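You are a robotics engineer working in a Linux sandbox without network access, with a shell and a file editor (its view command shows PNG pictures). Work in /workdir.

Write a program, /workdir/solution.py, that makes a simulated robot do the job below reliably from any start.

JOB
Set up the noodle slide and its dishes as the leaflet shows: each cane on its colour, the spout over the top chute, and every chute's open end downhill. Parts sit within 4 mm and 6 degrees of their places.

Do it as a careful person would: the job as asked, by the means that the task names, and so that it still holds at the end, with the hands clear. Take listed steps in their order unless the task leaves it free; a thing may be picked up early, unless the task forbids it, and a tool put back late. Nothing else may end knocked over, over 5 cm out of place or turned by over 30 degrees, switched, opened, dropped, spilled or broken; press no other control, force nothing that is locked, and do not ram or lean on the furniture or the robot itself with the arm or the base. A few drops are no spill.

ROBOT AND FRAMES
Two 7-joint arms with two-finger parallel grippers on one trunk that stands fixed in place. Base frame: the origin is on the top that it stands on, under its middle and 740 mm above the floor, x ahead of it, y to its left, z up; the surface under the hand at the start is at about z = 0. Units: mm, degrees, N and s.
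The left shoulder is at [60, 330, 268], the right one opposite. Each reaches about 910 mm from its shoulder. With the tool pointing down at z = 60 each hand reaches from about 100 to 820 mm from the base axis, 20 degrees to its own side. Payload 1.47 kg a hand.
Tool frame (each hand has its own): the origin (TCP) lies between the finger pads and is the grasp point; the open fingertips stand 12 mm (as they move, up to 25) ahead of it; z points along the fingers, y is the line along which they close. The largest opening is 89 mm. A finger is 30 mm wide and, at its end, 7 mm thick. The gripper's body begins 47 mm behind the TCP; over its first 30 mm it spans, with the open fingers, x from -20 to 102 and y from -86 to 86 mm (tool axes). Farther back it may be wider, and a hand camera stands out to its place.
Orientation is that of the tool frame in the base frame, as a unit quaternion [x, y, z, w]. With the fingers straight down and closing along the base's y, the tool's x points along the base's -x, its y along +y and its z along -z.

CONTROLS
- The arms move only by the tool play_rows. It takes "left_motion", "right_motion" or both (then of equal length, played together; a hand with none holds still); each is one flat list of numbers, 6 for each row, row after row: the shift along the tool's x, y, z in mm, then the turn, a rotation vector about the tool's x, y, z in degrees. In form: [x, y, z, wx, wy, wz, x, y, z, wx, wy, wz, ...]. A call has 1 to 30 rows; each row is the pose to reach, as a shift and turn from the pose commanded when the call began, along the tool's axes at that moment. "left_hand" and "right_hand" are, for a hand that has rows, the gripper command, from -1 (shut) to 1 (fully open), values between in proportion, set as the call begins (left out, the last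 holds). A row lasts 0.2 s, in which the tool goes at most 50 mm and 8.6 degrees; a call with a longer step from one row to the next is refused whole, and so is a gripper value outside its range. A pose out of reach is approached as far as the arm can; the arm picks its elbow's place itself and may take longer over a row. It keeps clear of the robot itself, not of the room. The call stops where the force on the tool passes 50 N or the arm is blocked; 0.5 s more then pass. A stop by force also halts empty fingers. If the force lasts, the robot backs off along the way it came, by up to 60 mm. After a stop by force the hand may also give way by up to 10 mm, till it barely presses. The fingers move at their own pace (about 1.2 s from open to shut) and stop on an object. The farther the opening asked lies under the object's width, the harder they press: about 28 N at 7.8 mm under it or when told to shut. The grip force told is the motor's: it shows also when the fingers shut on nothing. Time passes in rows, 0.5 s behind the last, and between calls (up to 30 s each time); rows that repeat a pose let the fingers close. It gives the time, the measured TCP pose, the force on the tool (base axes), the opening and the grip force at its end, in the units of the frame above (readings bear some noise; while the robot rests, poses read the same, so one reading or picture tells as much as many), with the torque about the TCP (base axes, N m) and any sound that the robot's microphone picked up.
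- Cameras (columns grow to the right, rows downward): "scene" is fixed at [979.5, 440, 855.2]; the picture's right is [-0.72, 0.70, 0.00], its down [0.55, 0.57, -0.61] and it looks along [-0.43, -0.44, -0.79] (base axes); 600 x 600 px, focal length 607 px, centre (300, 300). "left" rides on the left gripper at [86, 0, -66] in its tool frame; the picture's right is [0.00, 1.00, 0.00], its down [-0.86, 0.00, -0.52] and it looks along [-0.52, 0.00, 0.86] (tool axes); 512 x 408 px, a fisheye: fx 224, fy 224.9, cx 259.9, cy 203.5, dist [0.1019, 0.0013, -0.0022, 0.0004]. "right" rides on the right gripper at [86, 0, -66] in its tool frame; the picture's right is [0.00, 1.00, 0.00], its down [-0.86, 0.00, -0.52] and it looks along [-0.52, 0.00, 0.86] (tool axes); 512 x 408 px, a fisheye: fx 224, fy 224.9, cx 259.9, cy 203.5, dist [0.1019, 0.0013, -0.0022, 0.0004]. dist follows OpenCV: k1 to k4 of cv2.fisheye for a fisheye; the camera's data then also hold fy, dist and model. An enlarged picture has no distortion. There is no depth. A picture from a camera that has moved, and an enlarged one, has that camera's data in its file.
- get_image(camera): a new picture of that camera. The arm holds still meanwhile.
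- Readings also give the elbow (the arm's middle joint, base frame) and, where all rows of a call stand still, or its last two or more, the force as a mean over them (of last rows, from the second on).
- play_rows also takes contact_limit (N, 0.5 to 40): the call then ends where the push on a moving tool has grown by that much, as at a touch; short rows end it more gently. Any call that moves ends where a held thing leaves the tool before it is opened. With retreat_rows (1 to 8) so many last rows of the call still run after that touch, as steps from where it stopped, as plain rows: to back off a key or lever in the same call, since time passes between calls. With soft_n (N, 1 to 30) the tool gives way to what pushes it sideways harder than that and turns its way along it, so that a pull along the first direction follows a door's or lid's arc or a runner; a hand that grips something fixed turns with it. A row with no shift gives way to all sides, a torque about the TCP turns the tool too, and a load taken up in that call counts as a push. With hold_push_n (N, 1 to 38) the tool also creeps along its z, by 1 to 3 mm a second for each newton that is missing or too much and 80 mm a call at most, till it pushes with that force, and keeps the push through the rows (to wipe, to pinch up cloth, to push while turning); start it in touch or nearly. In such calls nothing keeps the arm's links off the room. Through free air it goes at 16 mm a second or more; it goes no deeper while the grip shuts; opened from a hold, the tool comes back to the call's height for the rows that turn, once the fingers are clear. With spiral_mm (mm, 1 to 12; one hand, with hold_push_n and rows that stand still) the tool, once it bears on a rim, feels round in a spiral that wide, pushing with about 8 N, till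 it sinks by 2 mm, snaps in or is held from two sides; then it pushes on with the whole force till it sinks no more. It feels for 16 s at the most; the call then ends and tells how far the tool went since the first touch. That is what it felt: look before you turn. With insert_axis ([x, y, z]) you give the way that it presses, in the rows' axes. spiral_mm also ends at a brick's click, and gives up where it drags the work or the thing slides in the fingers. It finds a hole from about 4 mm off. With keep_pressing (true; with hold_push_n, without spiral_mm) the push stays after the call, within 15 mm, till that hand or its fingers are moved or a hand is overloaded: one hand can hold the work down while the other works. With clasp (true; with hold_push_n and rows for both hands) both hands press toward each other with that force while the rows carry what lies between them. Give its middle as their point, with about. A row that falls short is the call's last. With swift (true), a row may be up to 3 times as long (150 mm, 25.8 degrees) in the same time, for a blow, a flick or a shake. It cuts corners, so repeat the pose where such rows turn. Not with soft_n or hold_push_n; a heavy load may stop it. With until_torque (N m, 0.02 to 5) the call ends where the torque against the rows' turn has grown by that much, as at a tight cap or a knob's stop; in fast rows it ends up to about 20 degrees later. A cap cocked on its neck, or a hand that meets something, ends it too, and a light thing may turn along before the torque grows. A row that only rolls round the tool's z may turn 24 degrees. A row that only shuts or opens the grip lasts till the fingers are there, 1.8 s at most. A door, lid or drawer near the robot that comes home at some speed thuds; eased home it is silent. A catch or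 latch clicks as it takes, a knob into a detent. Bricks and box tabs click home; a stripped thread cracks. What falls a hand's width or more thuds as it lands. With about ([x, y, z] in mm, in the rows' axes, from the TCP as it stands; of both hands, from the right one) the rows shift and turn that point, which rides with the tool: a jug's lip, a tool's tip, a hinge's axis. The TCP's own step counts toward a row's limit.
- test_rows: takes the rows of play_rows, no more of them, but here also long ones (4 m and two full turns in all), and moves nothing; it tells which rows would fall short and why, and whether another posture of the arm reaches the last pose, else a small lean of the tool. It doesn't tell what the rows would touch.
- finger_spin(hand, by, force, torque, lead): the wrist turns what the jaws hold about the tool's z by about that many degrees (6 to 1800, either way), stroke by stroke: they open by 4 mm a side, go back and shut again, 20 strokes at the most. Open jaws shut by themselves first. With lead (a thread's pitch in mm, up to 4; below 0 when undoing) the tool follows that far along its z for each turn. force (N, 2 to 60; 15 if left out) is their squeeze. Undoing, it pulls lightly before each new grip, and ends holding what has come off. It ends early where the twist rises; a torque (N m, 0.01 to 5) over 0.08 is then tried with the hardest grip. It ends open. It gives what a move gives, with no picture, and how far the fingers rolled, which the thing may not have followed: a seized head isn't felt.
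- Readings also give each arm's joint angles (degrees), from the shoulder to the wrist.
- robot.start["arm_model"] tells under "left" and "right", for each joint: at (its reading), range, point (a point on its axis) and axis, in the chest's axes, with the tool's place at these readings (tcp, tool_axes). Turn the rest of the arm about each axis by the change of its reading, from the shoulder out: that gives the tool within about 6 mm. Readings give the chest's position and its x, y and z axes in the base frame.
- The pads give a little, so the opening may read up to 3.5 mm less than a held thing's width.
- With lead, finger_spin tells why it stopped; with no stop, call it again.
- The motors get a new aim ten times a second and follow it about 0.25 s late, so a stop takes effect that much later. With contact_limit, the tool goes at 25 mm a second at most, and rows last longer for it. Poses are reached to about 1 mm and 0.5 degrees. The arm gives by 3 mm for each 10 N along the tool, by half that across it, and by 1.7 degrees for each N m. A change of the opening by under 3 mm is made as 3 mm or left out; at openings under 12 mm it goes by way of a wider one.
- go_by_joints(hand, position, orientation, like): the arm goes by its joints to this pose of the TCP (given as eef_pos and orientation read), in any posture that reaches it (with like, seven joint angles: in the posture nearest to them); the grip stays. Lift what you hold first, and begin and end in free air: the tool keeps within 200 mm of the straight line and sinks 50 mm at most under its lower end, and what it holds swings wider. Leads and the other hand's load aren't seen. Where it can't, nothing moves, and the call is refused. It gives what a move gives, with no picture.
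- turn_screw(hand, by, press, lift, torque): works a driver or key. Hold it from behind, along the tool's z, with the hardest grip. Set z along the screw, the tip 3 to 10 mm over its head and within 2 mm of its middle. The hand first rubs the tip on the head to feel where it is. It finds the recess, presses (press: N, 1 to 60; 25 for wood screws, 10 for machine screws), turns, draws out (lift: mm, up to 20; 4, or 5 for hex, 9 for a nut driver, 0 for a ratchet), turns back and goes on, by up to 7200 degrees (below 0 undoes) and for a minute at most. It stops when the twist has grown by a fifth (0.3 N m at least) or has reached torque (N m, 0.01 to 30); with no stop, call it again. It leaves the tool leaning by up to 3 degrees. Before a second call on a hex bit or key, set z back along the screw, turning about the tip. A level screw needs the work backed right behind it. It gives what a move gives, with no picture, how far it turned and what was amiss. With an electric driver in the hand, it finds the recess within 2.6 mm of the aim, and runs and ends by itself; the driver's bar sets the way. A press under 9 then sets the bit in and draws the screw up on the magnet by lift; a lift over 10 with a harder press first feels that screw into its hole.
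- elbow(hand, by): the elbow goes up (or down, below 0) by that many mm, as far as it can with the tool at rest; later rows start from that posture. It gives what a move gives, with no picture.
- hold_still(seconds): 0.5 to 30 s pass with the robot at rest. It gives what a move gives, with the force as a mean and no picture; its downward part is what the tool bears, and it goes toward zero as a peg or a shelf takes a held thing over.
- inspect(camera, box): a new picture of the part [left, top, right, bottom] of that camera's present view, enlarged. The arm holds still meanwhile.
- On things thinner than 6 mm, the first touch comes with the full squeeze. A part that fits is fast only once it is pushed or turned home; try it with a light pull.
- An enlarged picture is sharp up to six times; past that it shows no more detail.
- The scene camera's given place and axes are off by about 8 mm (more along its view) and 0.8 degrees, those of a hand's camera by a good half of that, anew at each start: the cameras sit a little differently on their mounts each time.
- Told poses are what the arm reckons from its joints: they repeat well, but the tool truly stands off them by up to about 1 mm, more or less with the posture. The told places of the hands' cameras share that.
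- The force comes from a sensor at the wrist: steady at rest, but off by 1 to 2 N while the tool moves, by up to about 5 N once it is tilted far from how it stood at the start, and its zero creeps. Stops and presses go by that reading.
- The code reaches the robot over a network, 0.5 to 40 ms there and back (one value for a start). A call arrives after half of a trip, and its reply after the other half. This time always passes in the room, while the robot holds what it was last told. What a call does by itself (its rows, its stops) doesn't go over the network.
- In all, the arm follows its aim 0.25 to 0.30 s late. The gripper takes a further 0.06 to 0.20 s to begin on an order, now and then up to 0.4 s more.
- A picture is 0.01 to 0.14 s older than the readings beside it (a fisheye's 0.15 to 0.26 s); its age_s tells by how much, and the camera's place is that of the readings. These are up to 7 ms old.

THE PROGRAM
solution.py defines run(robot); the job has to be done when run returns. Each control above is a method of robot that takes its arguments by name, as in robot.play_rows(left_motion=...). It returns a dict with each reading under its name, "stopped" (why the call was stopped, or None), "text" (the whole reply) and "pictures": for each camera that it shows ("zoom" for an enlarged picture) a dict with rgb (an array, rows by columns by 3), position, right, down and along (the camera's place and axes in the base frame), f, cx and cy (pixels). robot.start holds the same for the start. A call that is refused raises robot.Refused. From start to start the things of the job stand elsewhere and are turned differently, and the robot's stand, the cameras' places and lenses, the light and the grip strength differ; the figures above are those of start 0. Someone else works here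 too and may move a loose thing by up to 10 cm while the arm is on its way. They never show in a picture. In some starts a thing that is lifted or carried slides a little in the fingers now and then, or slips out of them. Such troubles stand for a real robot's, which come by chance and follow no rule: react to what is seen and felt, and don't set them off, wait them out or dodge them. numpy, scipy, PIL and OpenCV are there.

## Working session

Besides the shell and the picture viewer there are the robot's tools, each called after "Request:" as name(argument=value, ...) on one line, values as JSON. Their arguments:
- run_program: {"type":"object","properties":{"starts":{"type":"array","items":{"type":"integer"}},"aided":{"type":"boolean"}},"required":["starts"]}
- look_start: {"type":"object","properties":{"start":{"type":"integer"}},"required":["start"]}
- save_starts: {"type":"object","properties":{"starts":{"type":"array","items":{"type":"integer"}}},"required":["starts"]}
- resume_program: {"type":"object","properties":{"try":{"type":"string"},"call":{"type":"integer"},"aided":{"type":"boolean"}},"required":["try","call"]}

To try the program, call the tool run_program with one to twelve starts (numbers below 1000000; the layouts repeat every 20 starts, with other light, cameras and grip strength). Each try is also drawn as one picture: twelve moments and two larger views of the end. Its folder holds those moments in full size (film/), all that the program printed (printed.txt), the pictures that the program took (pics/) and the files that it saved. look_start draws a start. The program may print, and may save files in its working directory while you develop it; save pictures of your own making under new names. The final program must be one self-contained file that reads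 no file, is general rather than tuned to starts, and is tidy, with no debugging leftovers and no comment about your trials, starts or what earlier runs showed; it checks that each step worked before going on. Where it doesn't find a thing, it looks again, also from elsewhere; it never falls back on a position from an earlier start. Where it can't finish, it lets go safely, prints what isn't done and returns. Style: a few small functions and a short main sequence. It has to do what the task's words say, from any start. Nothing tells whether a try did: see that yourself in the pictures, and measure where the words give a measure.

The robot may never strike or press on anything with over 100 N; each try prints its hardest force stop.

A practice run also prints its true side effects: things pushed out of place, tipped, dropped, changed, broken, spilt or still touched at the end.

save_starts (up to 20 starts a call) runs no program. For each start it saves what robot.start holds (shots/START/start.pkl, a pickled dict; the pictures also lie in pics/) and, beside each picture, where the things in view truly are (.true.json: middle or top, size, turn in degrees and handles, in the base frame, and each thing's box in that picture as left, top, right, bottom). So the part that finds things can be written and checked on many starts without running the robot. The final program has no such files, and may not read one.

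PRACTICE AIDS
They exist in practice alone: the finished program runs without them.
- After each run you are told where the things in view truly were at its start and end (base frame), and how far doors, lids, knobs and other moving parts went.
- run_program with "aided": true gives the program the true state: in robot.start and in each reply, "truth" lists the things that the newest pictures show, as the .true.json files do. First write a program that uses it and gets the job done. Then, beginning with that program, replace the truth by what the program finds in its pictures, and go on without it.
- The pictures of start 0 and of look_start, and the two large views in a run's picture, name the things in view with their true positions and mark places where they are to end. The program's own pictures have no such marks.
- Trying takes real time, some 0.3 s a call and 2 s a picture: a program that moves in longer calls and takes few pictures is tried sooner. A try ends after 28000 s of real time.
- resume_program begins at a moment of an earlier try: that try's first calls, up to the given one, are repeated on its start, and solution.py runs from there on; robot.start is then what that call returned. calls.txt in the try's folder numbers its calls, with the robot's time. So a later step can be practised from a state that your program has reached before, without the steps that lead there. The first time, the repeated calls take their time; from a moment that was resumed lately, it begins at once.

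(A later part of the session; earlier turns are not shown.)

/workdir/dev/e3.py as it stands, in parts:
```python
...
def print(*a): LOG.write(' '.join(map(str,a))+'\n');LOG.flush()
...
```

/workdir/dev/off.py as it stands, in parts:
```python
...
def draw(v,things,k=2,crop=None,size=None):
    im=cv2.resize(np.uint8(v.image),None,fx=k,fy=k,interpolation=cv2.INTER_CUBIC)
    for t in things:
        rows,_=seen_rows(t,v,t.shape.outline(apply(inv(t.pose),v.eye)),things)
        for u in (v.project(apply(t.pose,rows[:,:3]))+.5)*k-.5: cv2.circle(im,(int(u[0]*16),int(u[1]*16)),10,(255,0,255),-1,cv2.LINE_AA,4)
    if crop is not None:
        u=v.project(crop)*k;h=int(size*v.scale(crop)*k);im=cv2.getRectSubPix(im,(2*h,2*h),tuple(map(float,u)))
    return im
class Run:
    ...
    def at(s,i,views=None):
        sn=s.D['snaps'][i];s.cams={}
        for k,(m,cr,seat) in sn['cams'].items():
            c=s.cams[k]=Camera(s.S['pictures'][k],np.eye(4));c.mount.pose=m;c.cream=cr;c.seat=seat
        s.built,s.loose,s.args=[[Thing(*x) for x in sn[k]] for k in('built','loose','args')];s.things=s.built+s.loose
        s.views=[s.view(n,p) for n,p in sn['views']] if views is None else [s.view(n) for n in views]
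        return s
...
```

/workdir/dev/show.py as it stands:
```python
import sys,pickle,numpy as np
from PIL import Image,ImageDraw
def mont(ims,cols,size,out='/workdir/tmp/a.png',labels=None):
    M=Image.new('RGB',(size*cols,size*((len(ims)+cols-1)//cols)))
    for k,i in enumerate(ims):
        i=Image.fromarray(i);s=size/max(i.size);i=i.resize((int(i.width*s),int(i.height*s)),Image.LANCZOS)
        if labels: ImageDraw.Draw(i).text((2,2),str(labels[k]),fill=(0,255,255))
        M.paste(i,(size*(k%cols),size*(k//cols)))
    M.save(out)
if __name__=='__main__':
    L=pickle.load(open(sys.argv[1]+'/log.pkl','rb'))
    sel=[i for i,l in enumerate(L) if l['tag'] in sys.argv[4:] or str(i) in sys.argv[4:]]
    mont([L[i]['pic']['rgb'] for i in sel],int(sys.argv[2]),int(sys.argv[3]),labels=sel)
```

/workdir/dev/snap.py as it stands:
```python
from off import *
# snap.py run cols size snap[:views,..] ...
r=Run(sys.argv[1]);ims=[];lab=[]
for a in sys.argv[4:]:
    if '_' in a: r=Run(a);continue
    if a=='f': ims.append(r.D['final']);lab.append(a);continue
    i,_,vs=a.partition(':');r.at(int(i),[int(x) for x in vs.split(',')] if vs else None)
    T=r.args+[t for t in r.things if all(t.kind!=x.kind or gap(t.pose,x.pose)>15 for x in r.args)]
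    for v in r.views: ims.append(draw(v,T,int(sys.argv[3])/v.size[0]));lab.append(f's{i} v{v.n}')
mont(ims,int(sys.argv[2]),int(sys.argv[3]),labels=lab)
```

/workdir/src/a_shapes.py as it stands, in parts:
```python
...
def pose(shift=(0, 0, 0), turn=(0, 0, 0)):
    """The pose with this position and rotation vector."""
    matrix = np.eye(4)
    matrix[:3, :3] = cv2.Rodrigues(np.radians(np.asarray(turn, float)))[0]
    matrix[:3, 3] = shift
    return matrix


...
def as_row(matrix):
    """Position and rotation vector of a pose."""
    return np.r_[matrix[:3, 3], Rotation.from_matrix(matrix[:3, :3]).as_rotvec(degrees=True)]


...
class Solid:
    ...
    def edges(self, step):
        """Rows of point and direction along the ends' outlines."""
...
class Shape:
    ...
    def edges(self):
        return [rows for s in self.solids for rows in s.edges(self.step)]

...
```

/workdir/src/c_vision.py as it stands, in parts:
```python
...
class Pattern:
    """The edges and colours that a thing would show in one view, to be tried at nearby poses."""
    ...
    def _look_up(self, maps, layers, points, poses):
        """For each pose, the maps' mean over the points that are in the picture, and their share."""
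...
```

```bash
cd /workdir && cat > lg <<'E'
#!/bin/bash
# lg RUN -> setbacks with line numbers ; lg RUN a b [width] -> those lines
f(){ sed -E 's/ +/ /g; s/\[ /[/g; s/ \]/]/g; s/(left|right) joints allow.*//; s/\. /  /g; s/\.\]/]/g; s/ +/ /g; s/ \((left|right) hand\): the force on the tool changed.*/ touch/; s/contact_limit/cl/; s/hand position like orientation//; s/true-est/te/; s/ cpu [0-9.]+//' /workdir/runs/$1/log.txt; }
if [ -z "$2" ]; then f $1 | grep -n '!!\|END\|MISSING\|Error\|>> try_step' | sed -E 's/>> try_step s[0-9]+ call [0-9]+//; s/try_step//' | cut -c1-90 | tr '\n' ';'; echo; elif [ "$2" = all ]; then f $1; else f $1 | sed -n "$2,$3p" | cut -c1-${4:-150}; fi
E
for s in 1 2 3; do ./lg 011_start$s | cut -c1-1800; done; ./lg 011_start0 all | grep -o "out of reach.*" | cut -c1-400;  for s in 1 2 3; do ./lg 011_start$s all | grep  "out of reach\|stopped" | grep -v "touch\|spiral" | cut -c1-400; done
```

```text
29:!! study the right arm did not get through;30:!! search the right arm did not get through;31:!! survey the right arm did not get through;59:!! study the right arm did not get through;60:!! search the right arm did not get through;61:!! survey the right arm did not get through;114: basin ;141: basket ;166: cup ;191: cup ;216: pot ;241: lid ;265: yellow cane ;292: yellow cane ;317: chute ;344: blue cane ;369: blue cane ;392: chute ;417: red cane ;443: red cane ;469: chute ;525:!!  it does not go into its seat;526: chute ;552: white cane ;578: spout ;602:!!  the fingers did not get hold of it;603: spout ;640:!!  it does not sit right;641: spout ;654:!!  it was not where it had been seen;655: spout ;686:!!  it does not sit right;687: spout ;718:!!  it does not sit right;719: spout ;737:!!  the fingers did not get hold of it;739:END real 2047.85;
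89:!! study the left hand has no clear way;90:!! search the left hand has no clear way;91:!! survey the left hand has no clear way;192:!! study the left hand has no clear way;193:!! search the left hand has no clear way;194:!! survey the left hand has no clear way;322:!! study the left hand has no clear way;323:!! search the left hand has no clear way;324:!! survey the left hand has no clear way;441:!! study the left hand has no clear way;442:!! search the left hand has no clear way;443:!! survey the left hand has no clear way;622: MISSING Counter({'basket': 1, 'cup': 1, 'lid': 1});623: basin ;718:!! study the left hand has no clear way;719:!! search the left hand has no clear way;740:!! study the left hand has no clear way;741:!! search the left hand has no clear way;742:!!  the left hand has no clear way;743: basin ;770: basket ;827:!! study the left hand has no clear way;828:!! search the left hand has no clear way;829:!! plan_step the left hand has no clear way;830:!!  the left hand has no clear way;831: basket ;906: MISSING Counter({'basket': 1});907:!! plan_step it is not to be found;908:!!  it is not to be found;909: basket ;961: MISSING Counter({'basket': 1});962:!! plan_step it is not to be found;963:!!  it is not to be found;964: basket ;1017: MISSING Counter({'basket': 1});1018:!! plan_step it is not to be found;1019:!!  it is not to be found;1020: basket ;1073: MISSING Counter({'basket': 1});1074:!! plan_step it is not to be found;1075:!!  it is not to be found;1076: basket ;1129: MISSING Counter({'basket': 1});1130:!! plan_step it is not to be found;1131:!!  it is not to be found;1134:END real 6651.20;
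63: basin ;91: basket ;122: cup ;146: cup ;191: pot ;217: lid ;246: yellow cane ;260:!!  it was not where it had been seen;261: yellow cane ;285: yellow cane ;308: chute ;338:!!  it slipped out of the fingers;339: chute ;356:!!  the fingers did not get hold of it;357: chute ;380:!!  it slipped out of the fingers;381: chute ;406: blue cane ;432: blue cane ;456: chute ;481: red cane ;512:!!  it slipped out of the fingers;513: red cane ;538: red cane ;541:!! plan_step no hand can take it;542:!!  no hand can take it;543: red cane ;545:!! plan_step no hand can take it;546:!!  no hand can take it;547: red cane ;549:!! plan_step no hand can take it;550:!!  no hand can take it;551: red cane ;553:!! plan_step no hand can take it;554:!!  no hand can take it;555: red cane ;557:!! plan_step no hand can take it;558:!!  no hand can take it;559: red cane ;561:!! plan_step no hand can take it;562:!!  no hand can take it;563:END real 1396.76;
out of reach, approached as far as the arm can=row 6 (row 6: the arm would meet the other arm; short by 6.0 mm and 1.0 degrees)
 40 112.40 r 22 [232.4 -416.5 354.1 11.5 9.6 -68.5] F [0.2 0.1 0.1] w 88.8 el 374 [-129 -78 23 133 37 133 -34] stopped in row 14 (right hand): the arm was blocked (upper arm on something outside); the commanded pose is now the measured one the right upper arm leant on something, up to 35 N= hardest press of base, trunk or arm so far=40 N stops so far=1 stopped in row 14 (right hand)=the arm was bl
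 79 223.90 r 22 [232.5 -419.8 343.2 11.9 10.3 -66.7] F [0.3 -0.2 0.1] w 88.8 el 380 [-125 -77 24 136 38 129 -32] stopped in row 14 (right hand): the arm was blocked (upper arm on something outside); the commanded pose is now the measured one the right upper arm leant on something, up to 24 N= hardest press of base, trunk or arm so far=41 N stops so far=2 stopped in row 14 (right hand)=the arm was 
 299 606.60 l 30 [613 236 145.7 -0.8 0.5 61.8] F [-0.3 -0.8 0.5] w 11.7 el 504 [-27 29 44 100 -23 60 87] stopped in row 8 (left hand): the held thing left the tool; the commanded pose is now the measured one stopped in row 8 (left hand)=the held thing left the tool; the commanded pose is now the measured one
 349 719.60 l 30 [544.2 256.7 169.2 -0.7 26.4 80.1] F [-0.4 0.1 0.7] w 8.7 el 494 [-98 -36 106 111 8 63 87] stopped in row 5 (left hand): the held thing left the tool; the commanded pose is now the measured one stopped in row 5 (left hand)=the held thing left the tool; the commanded pose is now the measured one
 462 952.50 l 22 [487.9 61.2 314.9 0.1 0 36.5] F [-0.1 -0.2 1.1] w 0.0 el 547 [-33 15 74 96 -14 80 79] stopped in row 14 (left hand): the held thing left the tool; the commanded pose is now the measured one heard=thud stopped in row 14 (left hand)=the held thing left the tool; the commanded pose is now the measured one
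```

```bash
cd /workdir && ./lg 011_start1 14 29 170; echo ...; ./lg 011_start1 469 525 150 | grep -v "pin_down\|miss True"
```

```text
 20 43.90 r 16 [329.5 -520.3 359.8 0 -0.2 94.8] F [0.1 0 0.1] w 88.8 el 547 [-12 -29 -16 121 -8 87 -121] 
 22 46.60 l 10 [427.2 293.7 316.5 -22.8 -39.2 -93.2] F [-0.5 0 0.2] w 88.8 el 556 [-2 4 -16 105 35 110 -121] 
 24 49.30 l 10 [329.9 520.3 360.5 -0.1 -0.1 -94.9] F [0.3 -0.2 -0.3] w 88.8 el 547 [-11 -29 -17 121 -8 87 -120] 
 25 51.70 r 9 [419.6 -351.8 315.9 -19.6 40.3 82.2] F [-0.3 0.2 0.4] w 88.8 el 555 [-6 5 -20 104 32 112 -119] 
>> search s3 call 26 [470 -350 0] 260 (180, 80, -30) False
 27 56.40 r 9 [329.7 -520 360.3 0.2 0.1 94.9] F [0.3 0.1 0.2] w 88.8 el 547 [-12 -30 -16 121 -7 87 -121] 
 29 58.50 r 7 [366.1 -391.6 341.8 5.9 19.5 131.4] F [0.1 0 0.3] w 88.8 el 536 [2 -34 -21 129 9 82 -146] 
 31 62.70 r 17 [422.9 -501.9 321.8 22 28.6 12.8] F [0.3 0 0.4] w 88.8 el 562 [-17 -16 -25 124 32 76 -70] 
 33 66.20 r 14 [569.5 -245.2 337.2 -3.5 -27.8 -39.7] F [-0.4 -0.6 -0.1] w 88.8 el 527 [-1 20 29 77 -33 101 69] 
>> study s4 call 34 <spout [287.5 -287 21.4 -45.7 -34.6 126.8] >
 35 102.80 r 30 [480.7 -327.5 318.2 -41.8 16.4 120] F [-0.5 0 0.5] w 88.8 el 439 [-42 50 68 61 -9 133 -104] 
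 36 103.60 r 1 [480.8 -327.5 318 -41.9 16.3 120.2] F [-0.4 0 0.4] w 88.8 el 439 [-42 50 68 61 -9 133 -104] 
 38 108.20 r 19 [270.7 -568.5 345.1 15.3 37.9 -2.7] F [0.4 0.1 0.6] w 88.8 el 562 [-127 -12 50 110 34 116 -81] 
 40 112.40 r 22 [232.4 -416.5 354.1 11.5 9.6 -68.5] F [0.2 0.1 0.1] w 88.8 el 374 [-129 -78 23 133 37 133 -34] stopped in row 14 (right hand): the arm was blocked (upper 
 miss False [30.2 -111.1 15.4] [17.1 -4.4 35.5]
!! study the right arm did not get through
...
>> try_step s189 call 441 chute 
>> watch s190 call 441 
 442 910.60 l 18 [331.4 521 359.3 -0 -0.2 -95.3] F [0 0.2 -0.5] w 45.9 el 419 [-120 66 134 116 -44 113 -79] hardest press of base, trunk or arm so far
 443 914.80 l go_by_joints  [330.5 520.6 360.2 -0 -0 -94.9] F [0.2 0.1 -0.3] w 45.9 el 551 [-31 -28 -2 121 -1 86 -128] hardest press of base, trunk or
 = plan_step s191-192 chute -> PLAN left <chute [539.4 275.4 6.9 -0.6 -0.1 90] te [-2.1 1.2 0.2] tilt 0 yaw 90.0> open 62 gcost 3.8 g [-0 0 55.1] src 
 446 917.00 l 1 left_hand [330.5 520.3 360.1 -0.2 0 -94.9] F [0.1 0.4 -0.2] w 61.9 el 551 [-31 -28 -2 121 -1 86 -128] hardest press of base, trunk or 
 447 920.60 l 15 [538.8 274.8 110.3 0.6 -0 -90.1] F [0.2 0.4 -0.5] w 61.9 el 545 [-14 11 21 124 -6 44 -78] hardest press of base, trunk or arm so far=
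 450 922.40 l 2 [537.4 276.6 110.4 -0.6 0.1 -90.1] F [0.1 0.2 -0.3] w 61.9 el 544 [-14 12 21 123 -6 45 -79] hardest press of base, trunk or arm so far
 451 925.10 l 11 cl [537.2 276.6 62 -0.6 0.1 -90.1] F [0.3 0.2 -0.1] w 61.9 el 531 [-16 18 23 125 -11 38 -75] hardest press of base, trunk or arm so f
 453 927.40 l 1 left_hand [537.8 276.3 62.7 -0.5 0.5 -90.2] F [-0.1 0.5 -0.1] w 39.5 el 531 [-16 18 23 124 -12 39 -74] hardest press of base, trunk or
 454 929.20 l 6 [537.7 276.5 86.1 -0.5 0.5 -90.2] F [0.1 0.3 -0.6] w 39.5 el 538 [-16 15 24 124 -9 42 -76] hardest press of base, trunk or arm so far=
 455 933.60 l 16 [517.3 -20.6 222.8 0.2 -0.1 -87.2] F [0.1 0.3 -0.8] w 39.5 el 518 [9 24 34 90 -14 69 -40] hardest press of base, trunk or arm so far=
 = align s197-198 <chute [516.3 -19.8 169.6 0.5 -0.3 92.4] te [0.4 -0.5 -3.4] tilt 1 yaw 93.0> v191,v192 -> 0.66
 458 936.50 l 2 [517.7 -20.4 212.5 0.7 -0.4 -86.8] F [0.2 0.2 -0.7] w 39.5 el 518 [9 24 34 92 -14 67 -39] hardest press of base, trunk or arm so far=4
 459 938.90 l 10 cl [518.6 -20.5 200.4 0.6 0 -86.7] F [0.1 0.6 0.1] w 39.5 el 515 [9 24 34 93 -15 65 -39] stopped in row 10 touch
 miss False [0.7 0.4 4.7] [0.4 0.1 0.2]
 460 956.10 l 3 hold_push_n spiral_mm [518.6 -20.3 200.1 0.8 -0.3 -86.1] F [-0.6 1.2 6.7] w 39.5 el 516 [9 24 33 93 -15 65 -39] the left tool went sin
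 461 957.90 l 6 [516.8 -21.1 215.4 0.8 -0.1 -87.6] F [0.3 0.5 -0.7] w 39.5 el 519 [9 23 33 92 -14 67 -40] hardest press of base, trunk or arm so far=4
 = align s199-200 <chute [515.9 -20.2 162 0.1 -0.9 92.1] te [1 -0.8 -2.3] tilt 1 yaw 92.0> v193,v194 -> 0.66
 464 961.10 l 2 [517.7 -20.3 221.4 0.7 -1.3 -87] F [0.5 0.3 -0.9] w 39.5 el 521 [9 23 34 92 -13 67 -41] hardest press of base, trunk or arm so far=41 
 = align s201-202 <chute [516.5 -20.6 167.8 0.4 0.3 92.6] te [0.2 -1 -3.6] tilt 1 yaw 93.0> v195,v196 -> 0.66
 467 964.30 l 2 [518.7 -20.4 212.5 1.2 -0.9 -86.6] F [0.2 0.4 -0.5] w 39.5 el 520 [9 23 33 93 -14 65 -40] hardest press of base, trunk or arm so far=4
 468 966.90 l 10 cl [518.4 -20.7 200.5 1.2 -0.7 -86.5] F [0.1 0.4 -0.2] w 39.5 el 518 [9 24 33 94 -14 64 -39] stopped in row 10 touch
 miss False [0.3 -0.4 4.4] [0.3 -0.1 0.3]
 469 984.20 l 3 hold_push_n spiral_mm [519.6 -21.7 200.3 1.4 -0.8 -85.6] F [-0.6 1.2 8.3] w 39.5 el 517 [10 24 32 94 -14 64 -38] the left tool went si
 470 986.00 l 6 [517.4 -20.1 216 1 -1 -87.7] F [0.1 0.6 -0.7] w 39.5 el 521 [9 23 33 93 -13 66 -41] hardest press of base, trunk or arm so far=41 N st
 = align s203-204 <chute [516.1 -18.9 162.3 0.7 -0.8 91.9] te [0.6 -1.1 -1.6] tilt 1 yaw 92.0> v197,v198 -> 0.68
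 473 989.20 l 2 [517.3 -20.5 221.7 1.8 -1.6 -86.7] F [0.1 0.3 -0.7] w 39.5 el 524 [9 21 33 94 -13 65 -40] hardest press of base, trunk or arm so far=4
 = align s205-206 <chute [516.8 -19.7 168 -0.1 -0.2 92.9] te [1.2 -1.7 -3.9] tilt 2 yaw 93.0> v199,v200 -> 0.67
 476 992.20 l 2 [517.6 -20.7 212.7 1.8 -1.6 -86.7] F [0.3 0.5 -0.3] w 39.5 el 522 [9 22 33 94 -13 64 -40] hardest press of base, trunk or arm so far=4
 477 994.70 l 10 cl [518.7 -20.8 200.5 1.9 -1.3 -86.7] F [0.2 0.6 -0.1] w 39.5 el 520 [9 23 32 95 -14 62 -40] stopped in row 10 touch
 miss False [0.7 0.2 4.3] [0.4 -0.2 0.1]
 478 1011.90 l 3 hold_push_n spiral_mm [519.2 -20.9 200.2 2.1 -1.3 -87.1] F [-0.9 1.3 7.9] w 39.5 el 520 [10 23 32 95 -14 62 -40] the left tool went s
 479 1013.70 l 6 [517.5 -20.7 215.4 1.5 -1.6 -86.6] F [0.2 0.6 -0.7] w 39.5 el 522 [9 22 32 94 -12 65 -40] hardest press of base, trunk or arm so far=
>> put_back s207 call 479 PLAN left <chute [539.4 275.4 6.9 -0.6 -0.1 90] te [39.9 -200.8 92.2] tilt 0 yaw 3.0> open 62 gcost 3.8 g [-0 0 55.1] src [5
 480 1018.00 l 16 [540.7 274.4 83.6 2.4 -2.1 -90.1] F [0.1 0.4 -0.7] w 39.5 el 540 [-12 14 19 127 -4 37 -81] hardest press of base, trunk or arm so fa
 481 1020.20 l 14 cl [540.9 273.8 74.5 2.4 -1.9 -90.1] F [0.1 0.7 0.3] w 39.5 el 538 [-12 15 18 127 -5 35 -80] stopped in row 8 touch
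 miss False [1.5 -0.8 16] [-0.2 -0.2 -0.1]
 482 1021.60 l 1 left_hand [540.9 273.8 74.4 2.4 -1.9 -90.1] F [0.2 0.4 0] w 62.4 el 538 [-12 15 18 127 -5 35 -80] hardest press of base, trunk or arm
 483 1023.40 l 6 [538.2 276.2 122.3 2.4 -1.9 -90.1] F [0.6 0.7 -0.4] w 62.4 el 550 [-13 9 19 125 -2 43 -82] hardest press of base, trunk or arm so far
!! try_step it does not go into its seat
```

```bash
cd /workdir && ./lg 011_start1 578 740 250 | grep -v "^ [0-9]\|miss\|watch\|>> study\|= study" 
```

```text
>> try_step s232 call 527 spout 
 = plan_step s234-235 spout -> PLAN left <spout [287.6 -286.9 21.1 -45.4 -35 127.3] > open 64 gcost 3.2 g [16.8 0 53] src [244.7 -318.5 37 3.1 -2.5 -142.4] roll 113 dst [534.5 -125.7 242 -38.5 -42.4 51.5] roll 88
 = pin_down s236-237 <spout [288.4 -287.9 23 -45.2 -35.2 127.7] > v219,v220 3 -> 0.74
 = pin_down s239-240 <spout [287.5 -287.3 21.7 -45.3 -35.1 127.5] > v221,v222,v223,v224,v225 -> 0.74
!! try_step the fingers did not get hold of it
>> try_step s242 call 550 spout 
 = plan_step s244-245 spout -> PLAN left <spout [287.5 -287.3 21.7 -45.3 -35.1 127.5] > open 64 gcost 3.2 g [-16.8 0 53] src [244.7 -319 37.8 2.8 -2.4 37.7] roll 293 dst [534.5 -125.7 242 -38.5 -42.4 -128.5] roll 268
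 = pin_down s246-247 <spout [289 -287.9 23.4 -45.5 -34.8 127.1] > v227,v228 3 -> 0.68
 = pin_down s248-249 <spout [288.5 -288.3 17.6 -45.1 -35.4 128.4] > v229 3 -> 0.84
 = align s250-251 <spout [518.5 -140.4 212.8 0.4 -0.5 150.8] > v230,v231 -> 0.68
 = align s252-253 <spout [523.1 -138 212.4 -0.2 0 150.8] > v232,v233 -> 0.66
 = align s254-255 <spout [523.2 -137.9 184.8 0.3 -0.2 151.8] > v234,v235 -> 0.70
 = seated spout False [0.4 -0.1 -4.2 -0.2 -0.3 59]
 = pin_down s257-258 <spout [523.4 -137.4 185.5 0 -0.8 152.7] > v236,v237,v238 -> 0.71
 = seated spout False [0.8 -0.3 -3.5 -0.8 0 59.9]
!! try_step it does not sit right
>> try_step s260 call 582 spout 
 = plan_step s262-263 spout -> PLAN right <spout [523.4 -137.4 185.5 0 -0.8 152.7] > open 64 gcost 2.2 g [-0 0 52.8] src [523.4 -138.1 238.3 -0 0.8 -12.3] roll 215 dst [523.2 -138.2 241.8 -0 -0 -72.2] roll 275
 = pin_down s264-265 <spout [524 -138.7 185.3 0.2 -0.7 102.3] > v240,v241 3 -> 0.61
 = pin_down s267-268 <spout [523.1 -136.4 184.7 0.3 -1.9 153] > v242,v243,v244 -> 0.73
!! try_step it was not where it had been seen
>> try_step s270 call 594 spout 
 = plan_step s272-273 spout -> PLAN right <spout [523.1 -136.4 184.7 0.3 -1.9 153] > open 64 gcost 2.2 g [-0 0 52.8] src [523.4 -138.1 237.5 -0.3 1.9 153] roll 49 dst [523.2 -138.2 241.8 -0 -0 92.8] roll 110
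 = pin_down s274-275 <spout [523.7 -138.1 183.3 0 0 152.2] > v246,v247 3 -> 0.70
 = pin_down s276-277 <spout [523.6 -136.9 184 0.1 -0.9 152.6] > v248 3 -> 0.72
 = align s278-279 <spout [523.2 -137.1 213 -0.3 -0.4 92.1] > v249,v250 -> 0.69
 = align s280-281 <spout [523.6 -137.5 183.9 0.1 0.1 92] > v251,v252 -> 0.71
 = seated spout False [0.7 -0.4 -5.1 0 -0.1 -0.8]
 = pin_down s283-284 <spout [523.7 -136.9 185.1 -0.4 -0.6 92.7] > v253,v254,v255 -> 0.69
 = seated spout False [1.3 -0.6 -3.9 -0.6 0.4 -0.1]
!! try_step it does not sit right
>> try_step s286 call 620 spout 
 = plan_step s288-289 spout -> PLAN right <spout [523.7 -136.9 185.1 -0.4 -0.6 92.7] > open 64 gcost 2.2 g [-0 0 42.8] src [523.4 -137.3 228 0.4 0.6 107.7] roll 95 dst [523.2 -138.2 231.8 -0 -0 107.8] roll 95
 = pin_down s290-291 <spout [523.7 -138.4 183.8 0.1 -0 91.9] > v257,v258 3 -> 0.73
 = pin_down s292-293 <spout [524 -138.4 184.1 0.1 0 91.7] > v259 3 -> 0.76
 = align s294-295 <spout [522.9 -136.1 214.4 0.3 0.3 92.2] > v260,v261 -> 0.72
 = align s296-297 <spout [523.3 -137.7 183.9 0.2 -0.1 92.8] > v262,v263 -> 0.73
 = seated spout False [0.5 -0.2 -5.1 -0.1 -0.2 0]
 = pin_down s299-300 <spout [523.4 -137.4 184.2 0.5 -1.1 93.4] > v264,v265,v266 -> 0.71
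 = seated spout False [0.8 -0.3 -4.8 -1.1 -0.4 0.6]
!! try_step it does not sit right
>> try_step s302 call 646 spout 
 = plan_step s304-305 spout -> PLAN right <spout [523.4 -137.4 184.2 0.5 -1.1 93.4] > open 64 gcost 2.2 g [-0 0 42.8] src [523.8 -138.3 227.1 -0.5 1.1 -71.6] roll 274 dst [523.2 -138.2 231.8 -0 -0 -72.2] roll 275
 = pin_down s306-307 <spout [522.2 -135.2 180.8 0.6 -1.1 92.3] > v268,v269 3 -> 0.76
 = pin_down s308-309 <spout [522.2 -137 183.6 0.2 -0.3 151.5] > v270 3 -> 0.72
 = pin_down s311-312 <spout [523.3 -136.9 184 0.6 -1.5 93.1] > v271,v272,v273 -> 0.71
!! try_step the fingers did not get hold of it
END real 2047.85
```

```bash
cd /workdir && ./py dev/snap.py 011_start1 3 520 198 281 f
```

```text
(no output)
```

View /workdir/tmp/a.png

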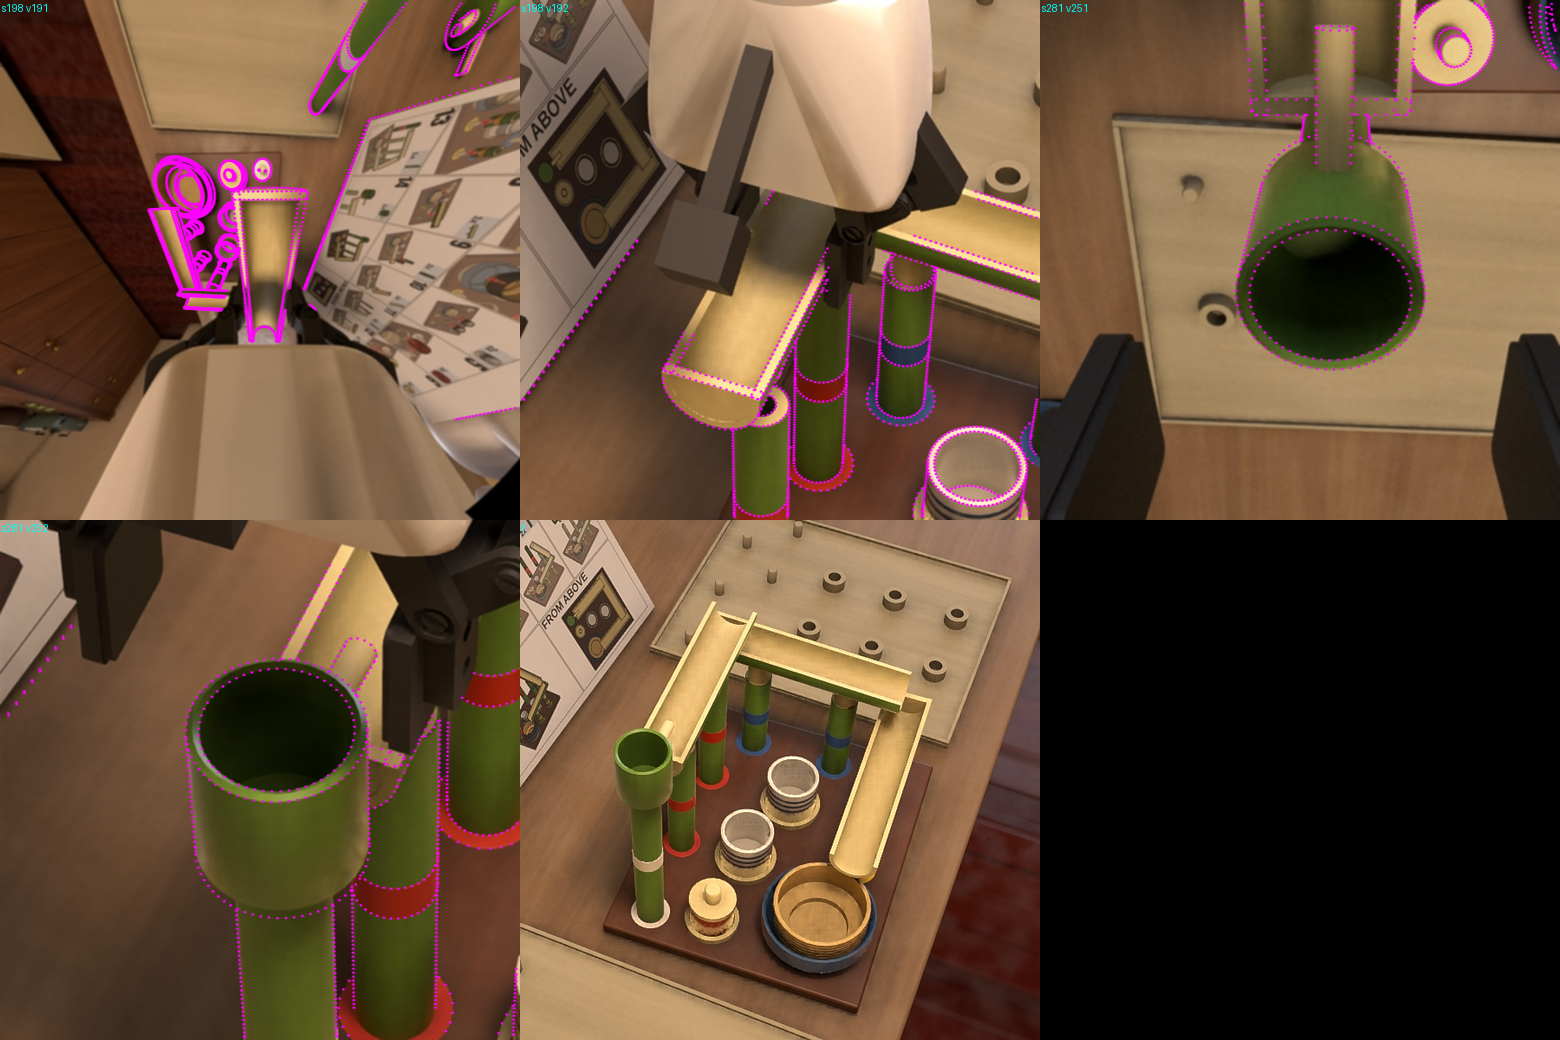

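```bash
cd /workdir && for s in 1 3; do ./lg 011_start$s all | grep "= align" | sed -E 's/ = align (s[0-9]+)-[0-9]+ <([a-z]+)[^[]*\[[^ ]+ [^ ]+ ([^ ]+) ([^ ]+) ([^ ]+)[^]]*\] (te)?/\1 \2 z\3 t\4,\5/; s/yaw.*->//; s/tilt //' | grep -v "spout" | tr '\n' ';'; echo; done; ./lg 011_start2 all | grep "^ +\|= study\|!! survey" | head -40 | cut -c1-130
```

```text
s27 basin z35.1 t0.8,-0.1 [0 -0.6 0.3] 0  0.85;s29 basin z16.2 t0.1,-0.4 [0.7 -0.6 0] 0  0.86;s39 basket z56.2 t0.2,-0.9 [0.6 -0.5 0.2] 1  0.64;s41 basket z19.9 t0.1,-0 [0.8 -0.9 0.1] 0  0.67;s51 cup z32.3 t-0.7,-0.4 [0.2 -1.4 0] 1  0.62;s53 cup z15.9 t0.1,-0.1 [0.6 -1.1 0.1] 0  0.65;s63 cup z33.6 t-0.3,0.2 [0.3 -1.4 -0.4] 1  0.66;s65 cup z15.8 t0.1,0.1 [1 -1.1 0.2] 0  0.67;s75 pot z36.1 t-0.3,-0.8 [0.4 -0.7 -0.8] 1  0.78;s77 pot z16.1 t0.2,0.1 [0.4 -0.7 -0] 0  0.75;s87 lid z58.7 t-0.4,-1.9 [0.8 -1.2 0.8] 1  0.60;s89 lid z40.8 t-0.1,0.2 [1.2 -0.6 0.2] 0  0.72;s99 yellow z43 t-0.1,0.6 [0.2 0.4 -0.9] 0  0.59;s101 yellow z47.4 t-0.2,0.1 [0.8 -0.8 0.6] 1  0.60;s103 yellow z14.7 t-0,1.9 [0.2 -0.5 1.7] 0  0.65;s113 yellow z45.8 t-0.1,2 [0.8 -0.8 2.6] 0  0.66;s115 yellow z16 t0.2,1.2 [1.2 -0.9 0.3] 0  0.60;s125 chute z77.1 t1.6,-1.4 [0.9 -0.3 -1.9] 1  0.65;s127 chute z55.5 t1.4,0.3 [1.4 0.6 -1.3] 0  0.64;s137 blue z46.2 t-0.7,-0.7 [1.3 -1 -0] 1  0.79;s139 blue z16.2 t-0,0.3 [1.2 -0.5 -0.2] 0  0.81;s149 blue z47.7 t-1.3,-0.5 [0.1 1 -1.5] 2  0.67;s151 blue z16.9 t0.3,-0.1 [1 -0.1 -0.8] 0  0.68;s161 chute z122.5 t1.4,-0.6 [-0.2 0.4 -2.5] 2  0.65;s163 chute z99.3 t-0.1,-0.6 [1 -1.4 -0.2] 0  0.69;s173 red z48 t-0.1,0.4 [1.3 -0.7 0.1] 0  0.70;s175 red z15 t-0.1,0.9 [1 -1.4 1.2] 0  0.69;s185 red z48.7 t0.3,0.8 [0.5 -0.9 -0.5] 1  0.71;s187 red z16.2 t-0.1,0.3 [0.8 -0.7 -0.1] 0  0.71;s197 chute z169.6 t0.5,-0.3 [0.4 -0.5 -3.4] 1  0.66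;s199 chute z162 t0.1,-0.9 [1 -0.8 -2.3] 1  0.66;s201 chute z167.8 t0.4,0.3 [0.2 -1 -3.6] 1  0.66;s203 chute z162.3 t0.7,-0.8 [0.6 -1.1 -1.6] 1  0.68;s205 chute z168 t-0.1,-0.2 [1.2 -1.7 -3.9] 2  0.67;s216 chute z166.7 t0.8,0.3 [0.3 -0.6 -3.4] 1  0.75;s218 chute z145.3 t1.5,-0.7 [1.1 -1 -0.6] 0  0.75;s228 white z47.8 t0.3,-0.3> v214,v215 -> 0.77;s230 white z13.3 t0.2,0> v216,v217 -> 0.78;
s25 basin z34.1 t0.1,0.6 [0.1 -0.2 0.3] 0  0.75;s27 basin z16.2 t0,0.3 [-0.4 0.2 -0] 0  0.77;s37 basket z58 t0.6,1 [-0.7 -0.7 -1.4] 1  0.58;s39 basket z24.9 t0,0.4 [-2.9 -2.6 -4.7] 0  0.58;s53 cup z34.1 t0.9,0.7 [0.1 0.5 0.4] 0  0.53;s55 cup z15.9 t0.1,0 [-0.2 0.9 0.1] 0  0.61;s74 cup z34.4 t1,0.4 [0.4 0.7 0.1] 1  0.75;s76 cup z15.8 t0.4,0.1 [-0.2 0.4 0.4] 0  0.58;s86 pot z34 t0.2,0.8 [0.2 0.4 1.3] 0  0.72;s88 pot z16.4 t-1.8,-2.5 [0.1 0.6 0.6] 3  0.76;s98 lid z54 t-2.1,-0.9 [0.5 0.3 1.6] 0  0.72;s100 lid z59 t0.2,-0.7 [0.3 1.5 1.2] 2  0.77;s102 lid z41.1 t0,0.2 [0.1 0.9 -0] 0  0.74;s122 yellow z47.1 t-0.1,-0.1 [-0.3 0.5 1] 0  0.70;s124 yellow z14.5 t-1.2,-0.7 [0.1 0.7 1.8] 0  0.78;s134 yellow z48.1 t0.1,-0.2 [0.3 0.2 0.9] 0  0.70;s136 yellow z15.6 t-0.1,-0.2 [-0.5 0.4 0.5] 0  0.69;s180 chute z79.5 t0.1,-0.2 [-0.8 0.1 -2.4] 1  0.67;s182 chute z54.6 t0.9,0.4 [0.4 0.6 -0.4] 0  0.72;s192 blue z46.4 t-0.3,-0.1 [-0.3 0.2 0.7] 0  0.78;s194 blue z16.6 t0.2,-0 [-1 0.1 -0.6] 0  0.83;s204 blue z46.2 t0.2,-0.4 [-0.5 -0.1 -0.1] 0  0.79;s206 blue z16.4 t0.2,-0 [-0.1 0.6 -0.4] 0  0.85;s216 chute z122 t-0.3,1.9 [-1.1 0.4 -0.8] 1  0.61;s218 chute z99.4 t-0.3,1.2 [-1.1 0.9 -0.2] 0  0.66;s241 red z46 t-0.6,-0.3 [-0.5 1.2 0.1] 0  0.80;s243 red z16.4 t0,-0.1 [-0.7 0.9 -0.4] 0  0.85;
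 = study s4-7 <lid [413 -384.2 4.6 0 0.2 -88.6] te [-0 -0.9 1.4] tilt 0 yaw 0.0> -> False
 = study s8-11 <spout [439.7 -271.4 3.3 2.2 -10 -84.8] > -> True
 = study s12-15 <lid [413.1 -384.8 4.7 -0 0.4 -89.4] te [-0.1 -0.3 1.4] tilt 0 yaw 0.0> -> False
 = study s17-20 <yellow cane [493.2 235.2 6.3 0 0 -90.9] te [-0.2 0.7 -0.3] tilt 0 yaw -178.0> -> True
 = study s23-26 <cup [539 -227.7 4 -0.3 -0.2 -92.4] te [0.1 -0.2 2.1] tilt 0 yaw 91.0> -> False
 = study s27-30 <cup [538.9 -227.6 3.9 -0.2 -0.2 85.6] te [0.1 -0.3 2.2] tilt 0 yaw 91.0> -> False
 = study s31-34 <cup [538.8 -227.5 3.4 0 -0.1 -92.2] te [0.2 -0.5 2.7] tilt 0 yaw 91.0> -> False
 = study s35-38 <cup [538.9 -227.6 4.1 -0.1 -0.2 85.1] te [0.1 -0.4 2] tilt 0 yaw 91.0> -> False
!! survey the left hand has no clear way
 = study s45-48 <lid [413.1 -384.1 3.9 0 0.2 -88.3] te [-0.1 -0.9 2.1] tilt 0 yaw 0.0> -> False
 = study s49-52 <spout [439.6 -270.6 3.4 2.6 -10.9 -84.7] > -> True
 = study s53-56 <lid [413.9 -384.9 5.7 -0.1 0.2 -89.3] te [-0.9 -0.2 0.4] tilt 0 yaw 0.0> -> False
 = study s58-61 <yellow cane [493.6 235.3 6.1 0 0 -93.1] te [-0.6 0.7 -0.1] tilt 0 yaw -178.0> -> True
 = study s63-66 <lid [413.3 -384.7 4.5 -0.1 0.5 -93] te [-0.3 -0.4 1.6] tilt 0 yaw 0.0> -> False
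 = study s67-70 <lid [412.8 -384 3.4 -0.1 0.2 -93.1] te [0.3 -1 2.6] tilt 0 yaw 0.0> -> False
 = study s72-75 <cup [538.5 -227.5 4.7 0.4 -0 -92.9] te [0.4 -0.5 1.4] tilt 0 yaw 91.0> -> False
 = study s76-79 <cup [538.8 -227.4 3.9 0 -0.2 85.2] te [0.1 -0.5 2.2] tilt 0 yaw 91.0> -> False
 = study s80-83 <cup [539 -227.6 4.9 0.1 -0.2 -92.1] te [-0.1 -0.3 1.2] tilt 0 yaw 91.0> -> False
 = study s84-87 <cup [539.3 -228.1 5 0.1 0 84.6] te [-0.3 0.1 1] tilt 0 yaw 91.0> -> False
!! survey the left hand has no clear way
 = study s94-97 <basket [646.1 -367.3 4.1 0 0.4 -94.1] te [-1.1 0.1 2.1] tilt 0 yaw 91.0> -> False
 = study s98-101 <basket [645.5 -366.1 3.3 0.2 -0.5 -86] te [-0.6 -0.7 2.9] tilt 0 yaw 91.0> -> False
 = study s102-105 <basket [645.8 -366.8 4.9 -0.1 -0.1 -92.4] te [-0.8 -0.1 1.2] tilt 0 yaw 91.0> -> False
 = study s106-109 <cup [539.3 -227.2 4.4 0.1 -0.3 -97.8] te [-0.3 -0.7 1.8] tilt 0 yaw 91.0> -> True
 = study s110-113 <cup [518.6 -306 5.6 -0.1 -0.2 -94.9] te [-1.5 -0.9 0.5] tilt 0 yaw 130.0> -> False
 = study s114-117 <basket [645.4 -366.5 4.5 0.3 -0 -95.1] te [-0.5 -0.5 1.6] tilt 0 yaw 91.0> -> False
 = study s118-121 <basket [645.9 -366.7 5.2 0 -0.2 -88.1] te [-0.9 -0.2 0.9] tilt 0 yaw 91.0> -> False
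 = study s122-125 <basket [645.5 -367.1 4.7 -0.1 -0.3 -91.6] te [-0.4 0.2 1.5] tilt 0 yaw 91.0> -> False
 = study s126-129 <cup [517.7 -306.1 3.6 -0.3 -0.1 -98] te [-0.6 -0.9 2.6] tilt 0 yaw 130.0> -> False
 = study s131-134 <yellow cane [493.3 234.7 6.4 0.2 0.2 -90.8] te [-0.4 1.2 -0.3] tilt 0 yaw -178.0> -> True
 = study s136-139 <cup [517.9 -306 3.4 -0 -0.1 96.1] te [-0.9 -0.9 2.7] tilt 0 yaw 130.0> -> False
 = study s140-143 <cup [518.2 -305.8 4.2 -0.1 -0.2 -101.5] te [-1.2 -1.1 1.8] tilt 0 yaw 130.0> -> False
 = study s144-147 <cup [518.1 -306.1 5.3 0.1 -0.9 96.1] te [-1.1 -0.5 1] tilt 0 yaw 130.0> -> False
 = study s148-151 <cup [517.7 -306.1 2.8 -0.1 -0 -101.5] te [-0.7 -0.8 3.2] tilt 0 yaw 130.0> -> False
 = study s154-157 <cup [558.3 577 54 0.1 -42.9 -5.5] te [-19.4 -787.8 -0.3] tilt 0 yaw 91.0> -> False
!! survey the left hand has no clear way
 = study s163-166 <basket [645 -367.2 4.6 0.4 -0.5 -89.1] te [-0.1 0.4 1.8] tilt 0 yaw 91.0> -> False
 = study s167-170 <basket [645 -366.9 3.9 0.8 -0.1 -91.8] te [-0.3 -0.1 2.5] tilt 0 yaw 91.0> -> False
 = study s171-174 <cup [539.2 -227.9 5.4 0.1 -0.3 -98.4] te [-0.2 -0 0.7] tilt 0 yaw 91.0> -> True
 = study s175-178 <cup [517.3 -306.3 4 0.1 -0.2 -90.9] te [-0.3 -0.7 2] tilt 0 yaw 130.0> -> False
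```

```bash
cd /workdir && ./py - <<'E'
from off import *
r=Run('011_start2');ims=[];lab=[]
for s in (6,10,25,96):
    r.at(s);t=r.args[0]
    for v in r.views:
        p=Pattern(t,v,r.things,400);e=p.edges(t.pose[None],.8)[0][0];c=p._look_up(v.colour_maps,p.patches[:,3],p.patches[:,:3],t.pose[None])[0][0]
        ims.append(draw(v,[t],380/v.size[0]));lab.append(f's{s} {v.cam} e{e:.2f} c{c:.2f}')
print({k:(c.cream,as_row(c.mount.pose)) for k,c in r.cams.items()})
mont(ims,3,380,labels=lab)
E
```

```text
{'left': (array([ 0.13, -0.34], dtype=float32), array([-3.74,  2.77,  3.85,  0.14, -0.06,  0.17])), 'right': (array([ 0.15, -0.37], dtype=float32), array([-1.53,  7.19, -1.36, -0.6 , -0.43, -0.07])), 'scene': (array([ 0.13, -0.32], dtype=float32), array([-0.37, -3.32, 14.63, -0.14, -0.03,  0.09]))}
```

View /workdir/tmp/a.png

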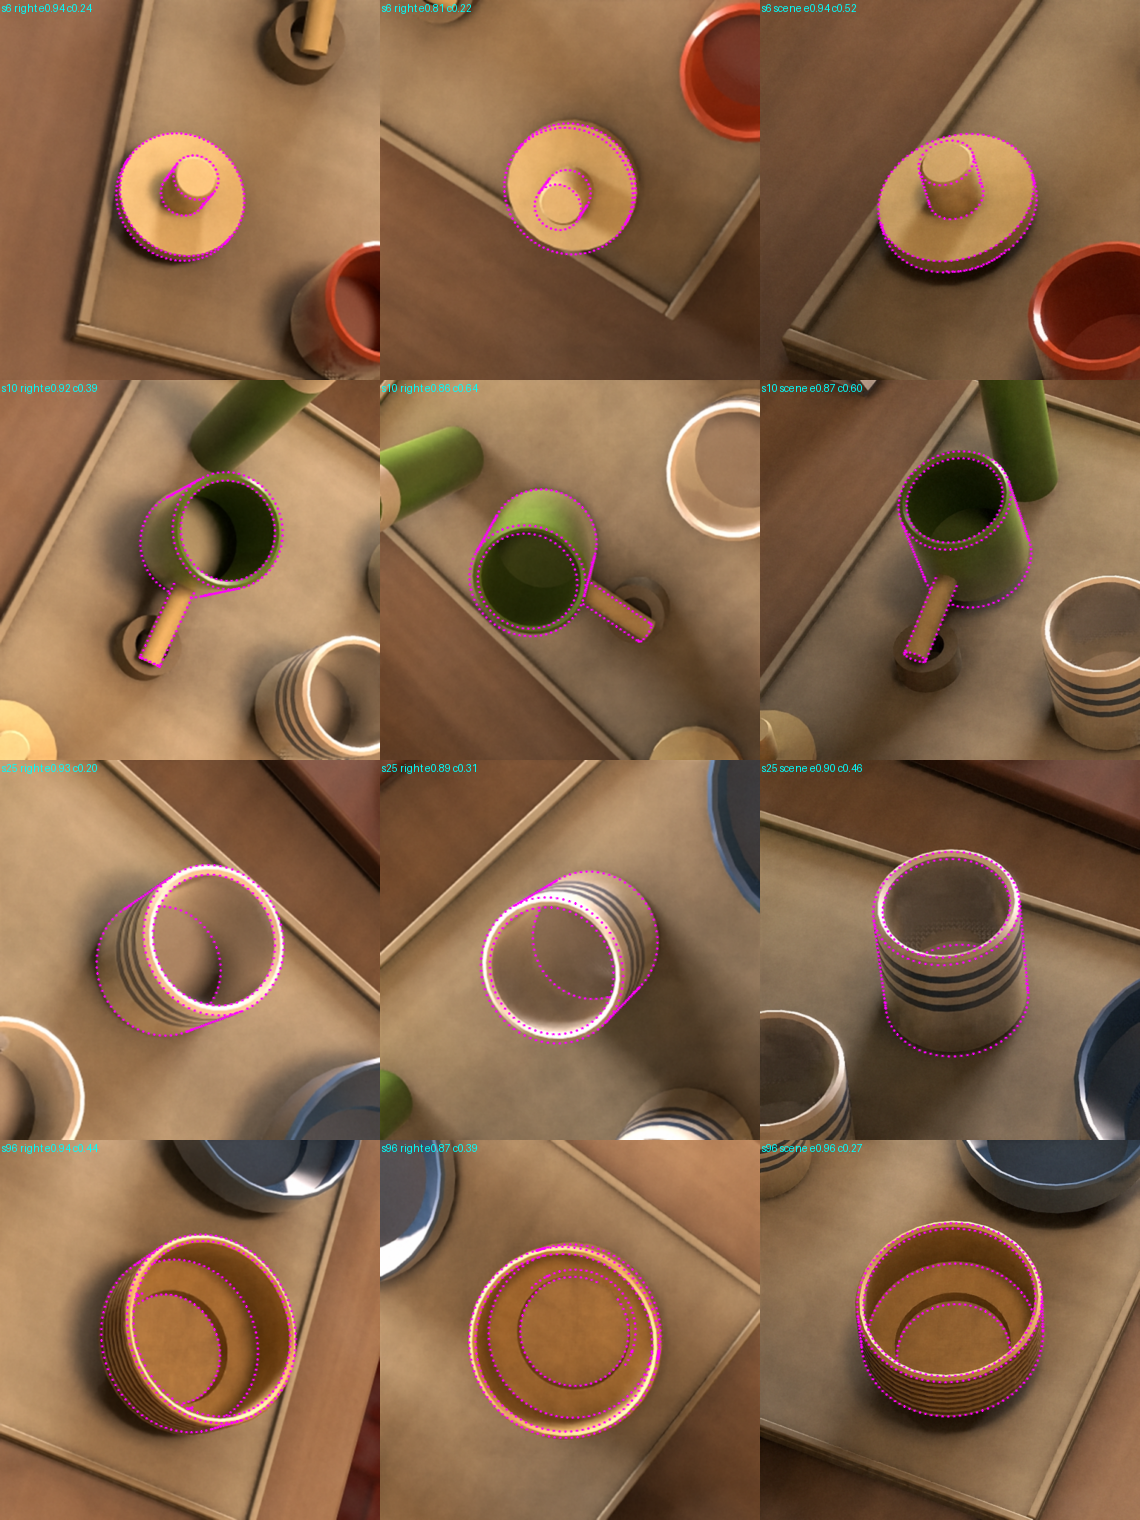

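Request:
save_starts(starts=[20,21,22,23,24,25,26,27,28,29,30,31,32,33,34,35,36,37,38,39])

```text
shots/20: start.pkl, pics/000_scene.true.json, pics/000_right.true.json, pics/000_left.true.json
shots/21: start.pkl, pics/000_scene.true.json, pics/000_right.true.json, pics/000_left.true.json
shots/22: start.pkl, pics/000_scene.true.json, pics/000_right.true.json, pics/000_left.true.json
shots/23: start.pkl, pics/000_scene.true.json, pics/000_right.true.json, pics/000_left.true.json
shots/24: start.pkl, pics/000_scene.true.json, pics/000_right.true.json, pics/000_left.true.json
shots/25: start.pkl, pics/000_scene.true.json, pics/000_right.true.json, pics/000_left.true.json
shots/26: start.pkl, pics/000_scene.true.json, pics/000_right.true.json, pics/000_left.true.json
shots/27: start.pkl, pics/000_scene.true.json, pics/000_right.true.json, pics/000_left.true.json
shots/28: start.pkl, pics/000_scene.true.json, pics/000_right.true.json, pics/000_left.true.json
shots/29: start.pkl, pics/000_scene.true.json, pics/000_right.true.json, pics/000_left.true.json
shots/30: start.pkl, pics/000_scene.true.json, pics/000_right.true.json, pics/000_left.true.json
shots/31: start.pkl, pics/000_scene.true.json, pics/000_right.true.json, pics/000_left.true.json
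shots/32: start.pkl, pics/000_scene.true.json, pics/000_right.true.json, pics/000_left.true.json
shots/33: start.pkl, pics/000_scene.true.json, pics/000_right.true.json, pics/000_left.true.json
shots/34: start.pkl, pics/000_scene.true.json, pics/000_right.true.json, pics/000_left.true.json
shots/35: start.pkl, pics/000_scene.true.json, pics/000_right.true.json, pics/000_left.true.json
shots/36: start.pkl, pics/000_scene.true.json, pics/000_right.true.json, pics/000_left.true.json
shots/37: start.pkl, pics/000_scene.true.json, pics/000_right.true.json, pics/000_left.true.json
shots/38: start.pkl, pics/000_scene.true.json, pics/000_right.true.json, pics/000_left.true.json
shots/39: start.pkl, pics/000_scene.true.json, pics/000_right.true.json, pics/000_left.true.json
```

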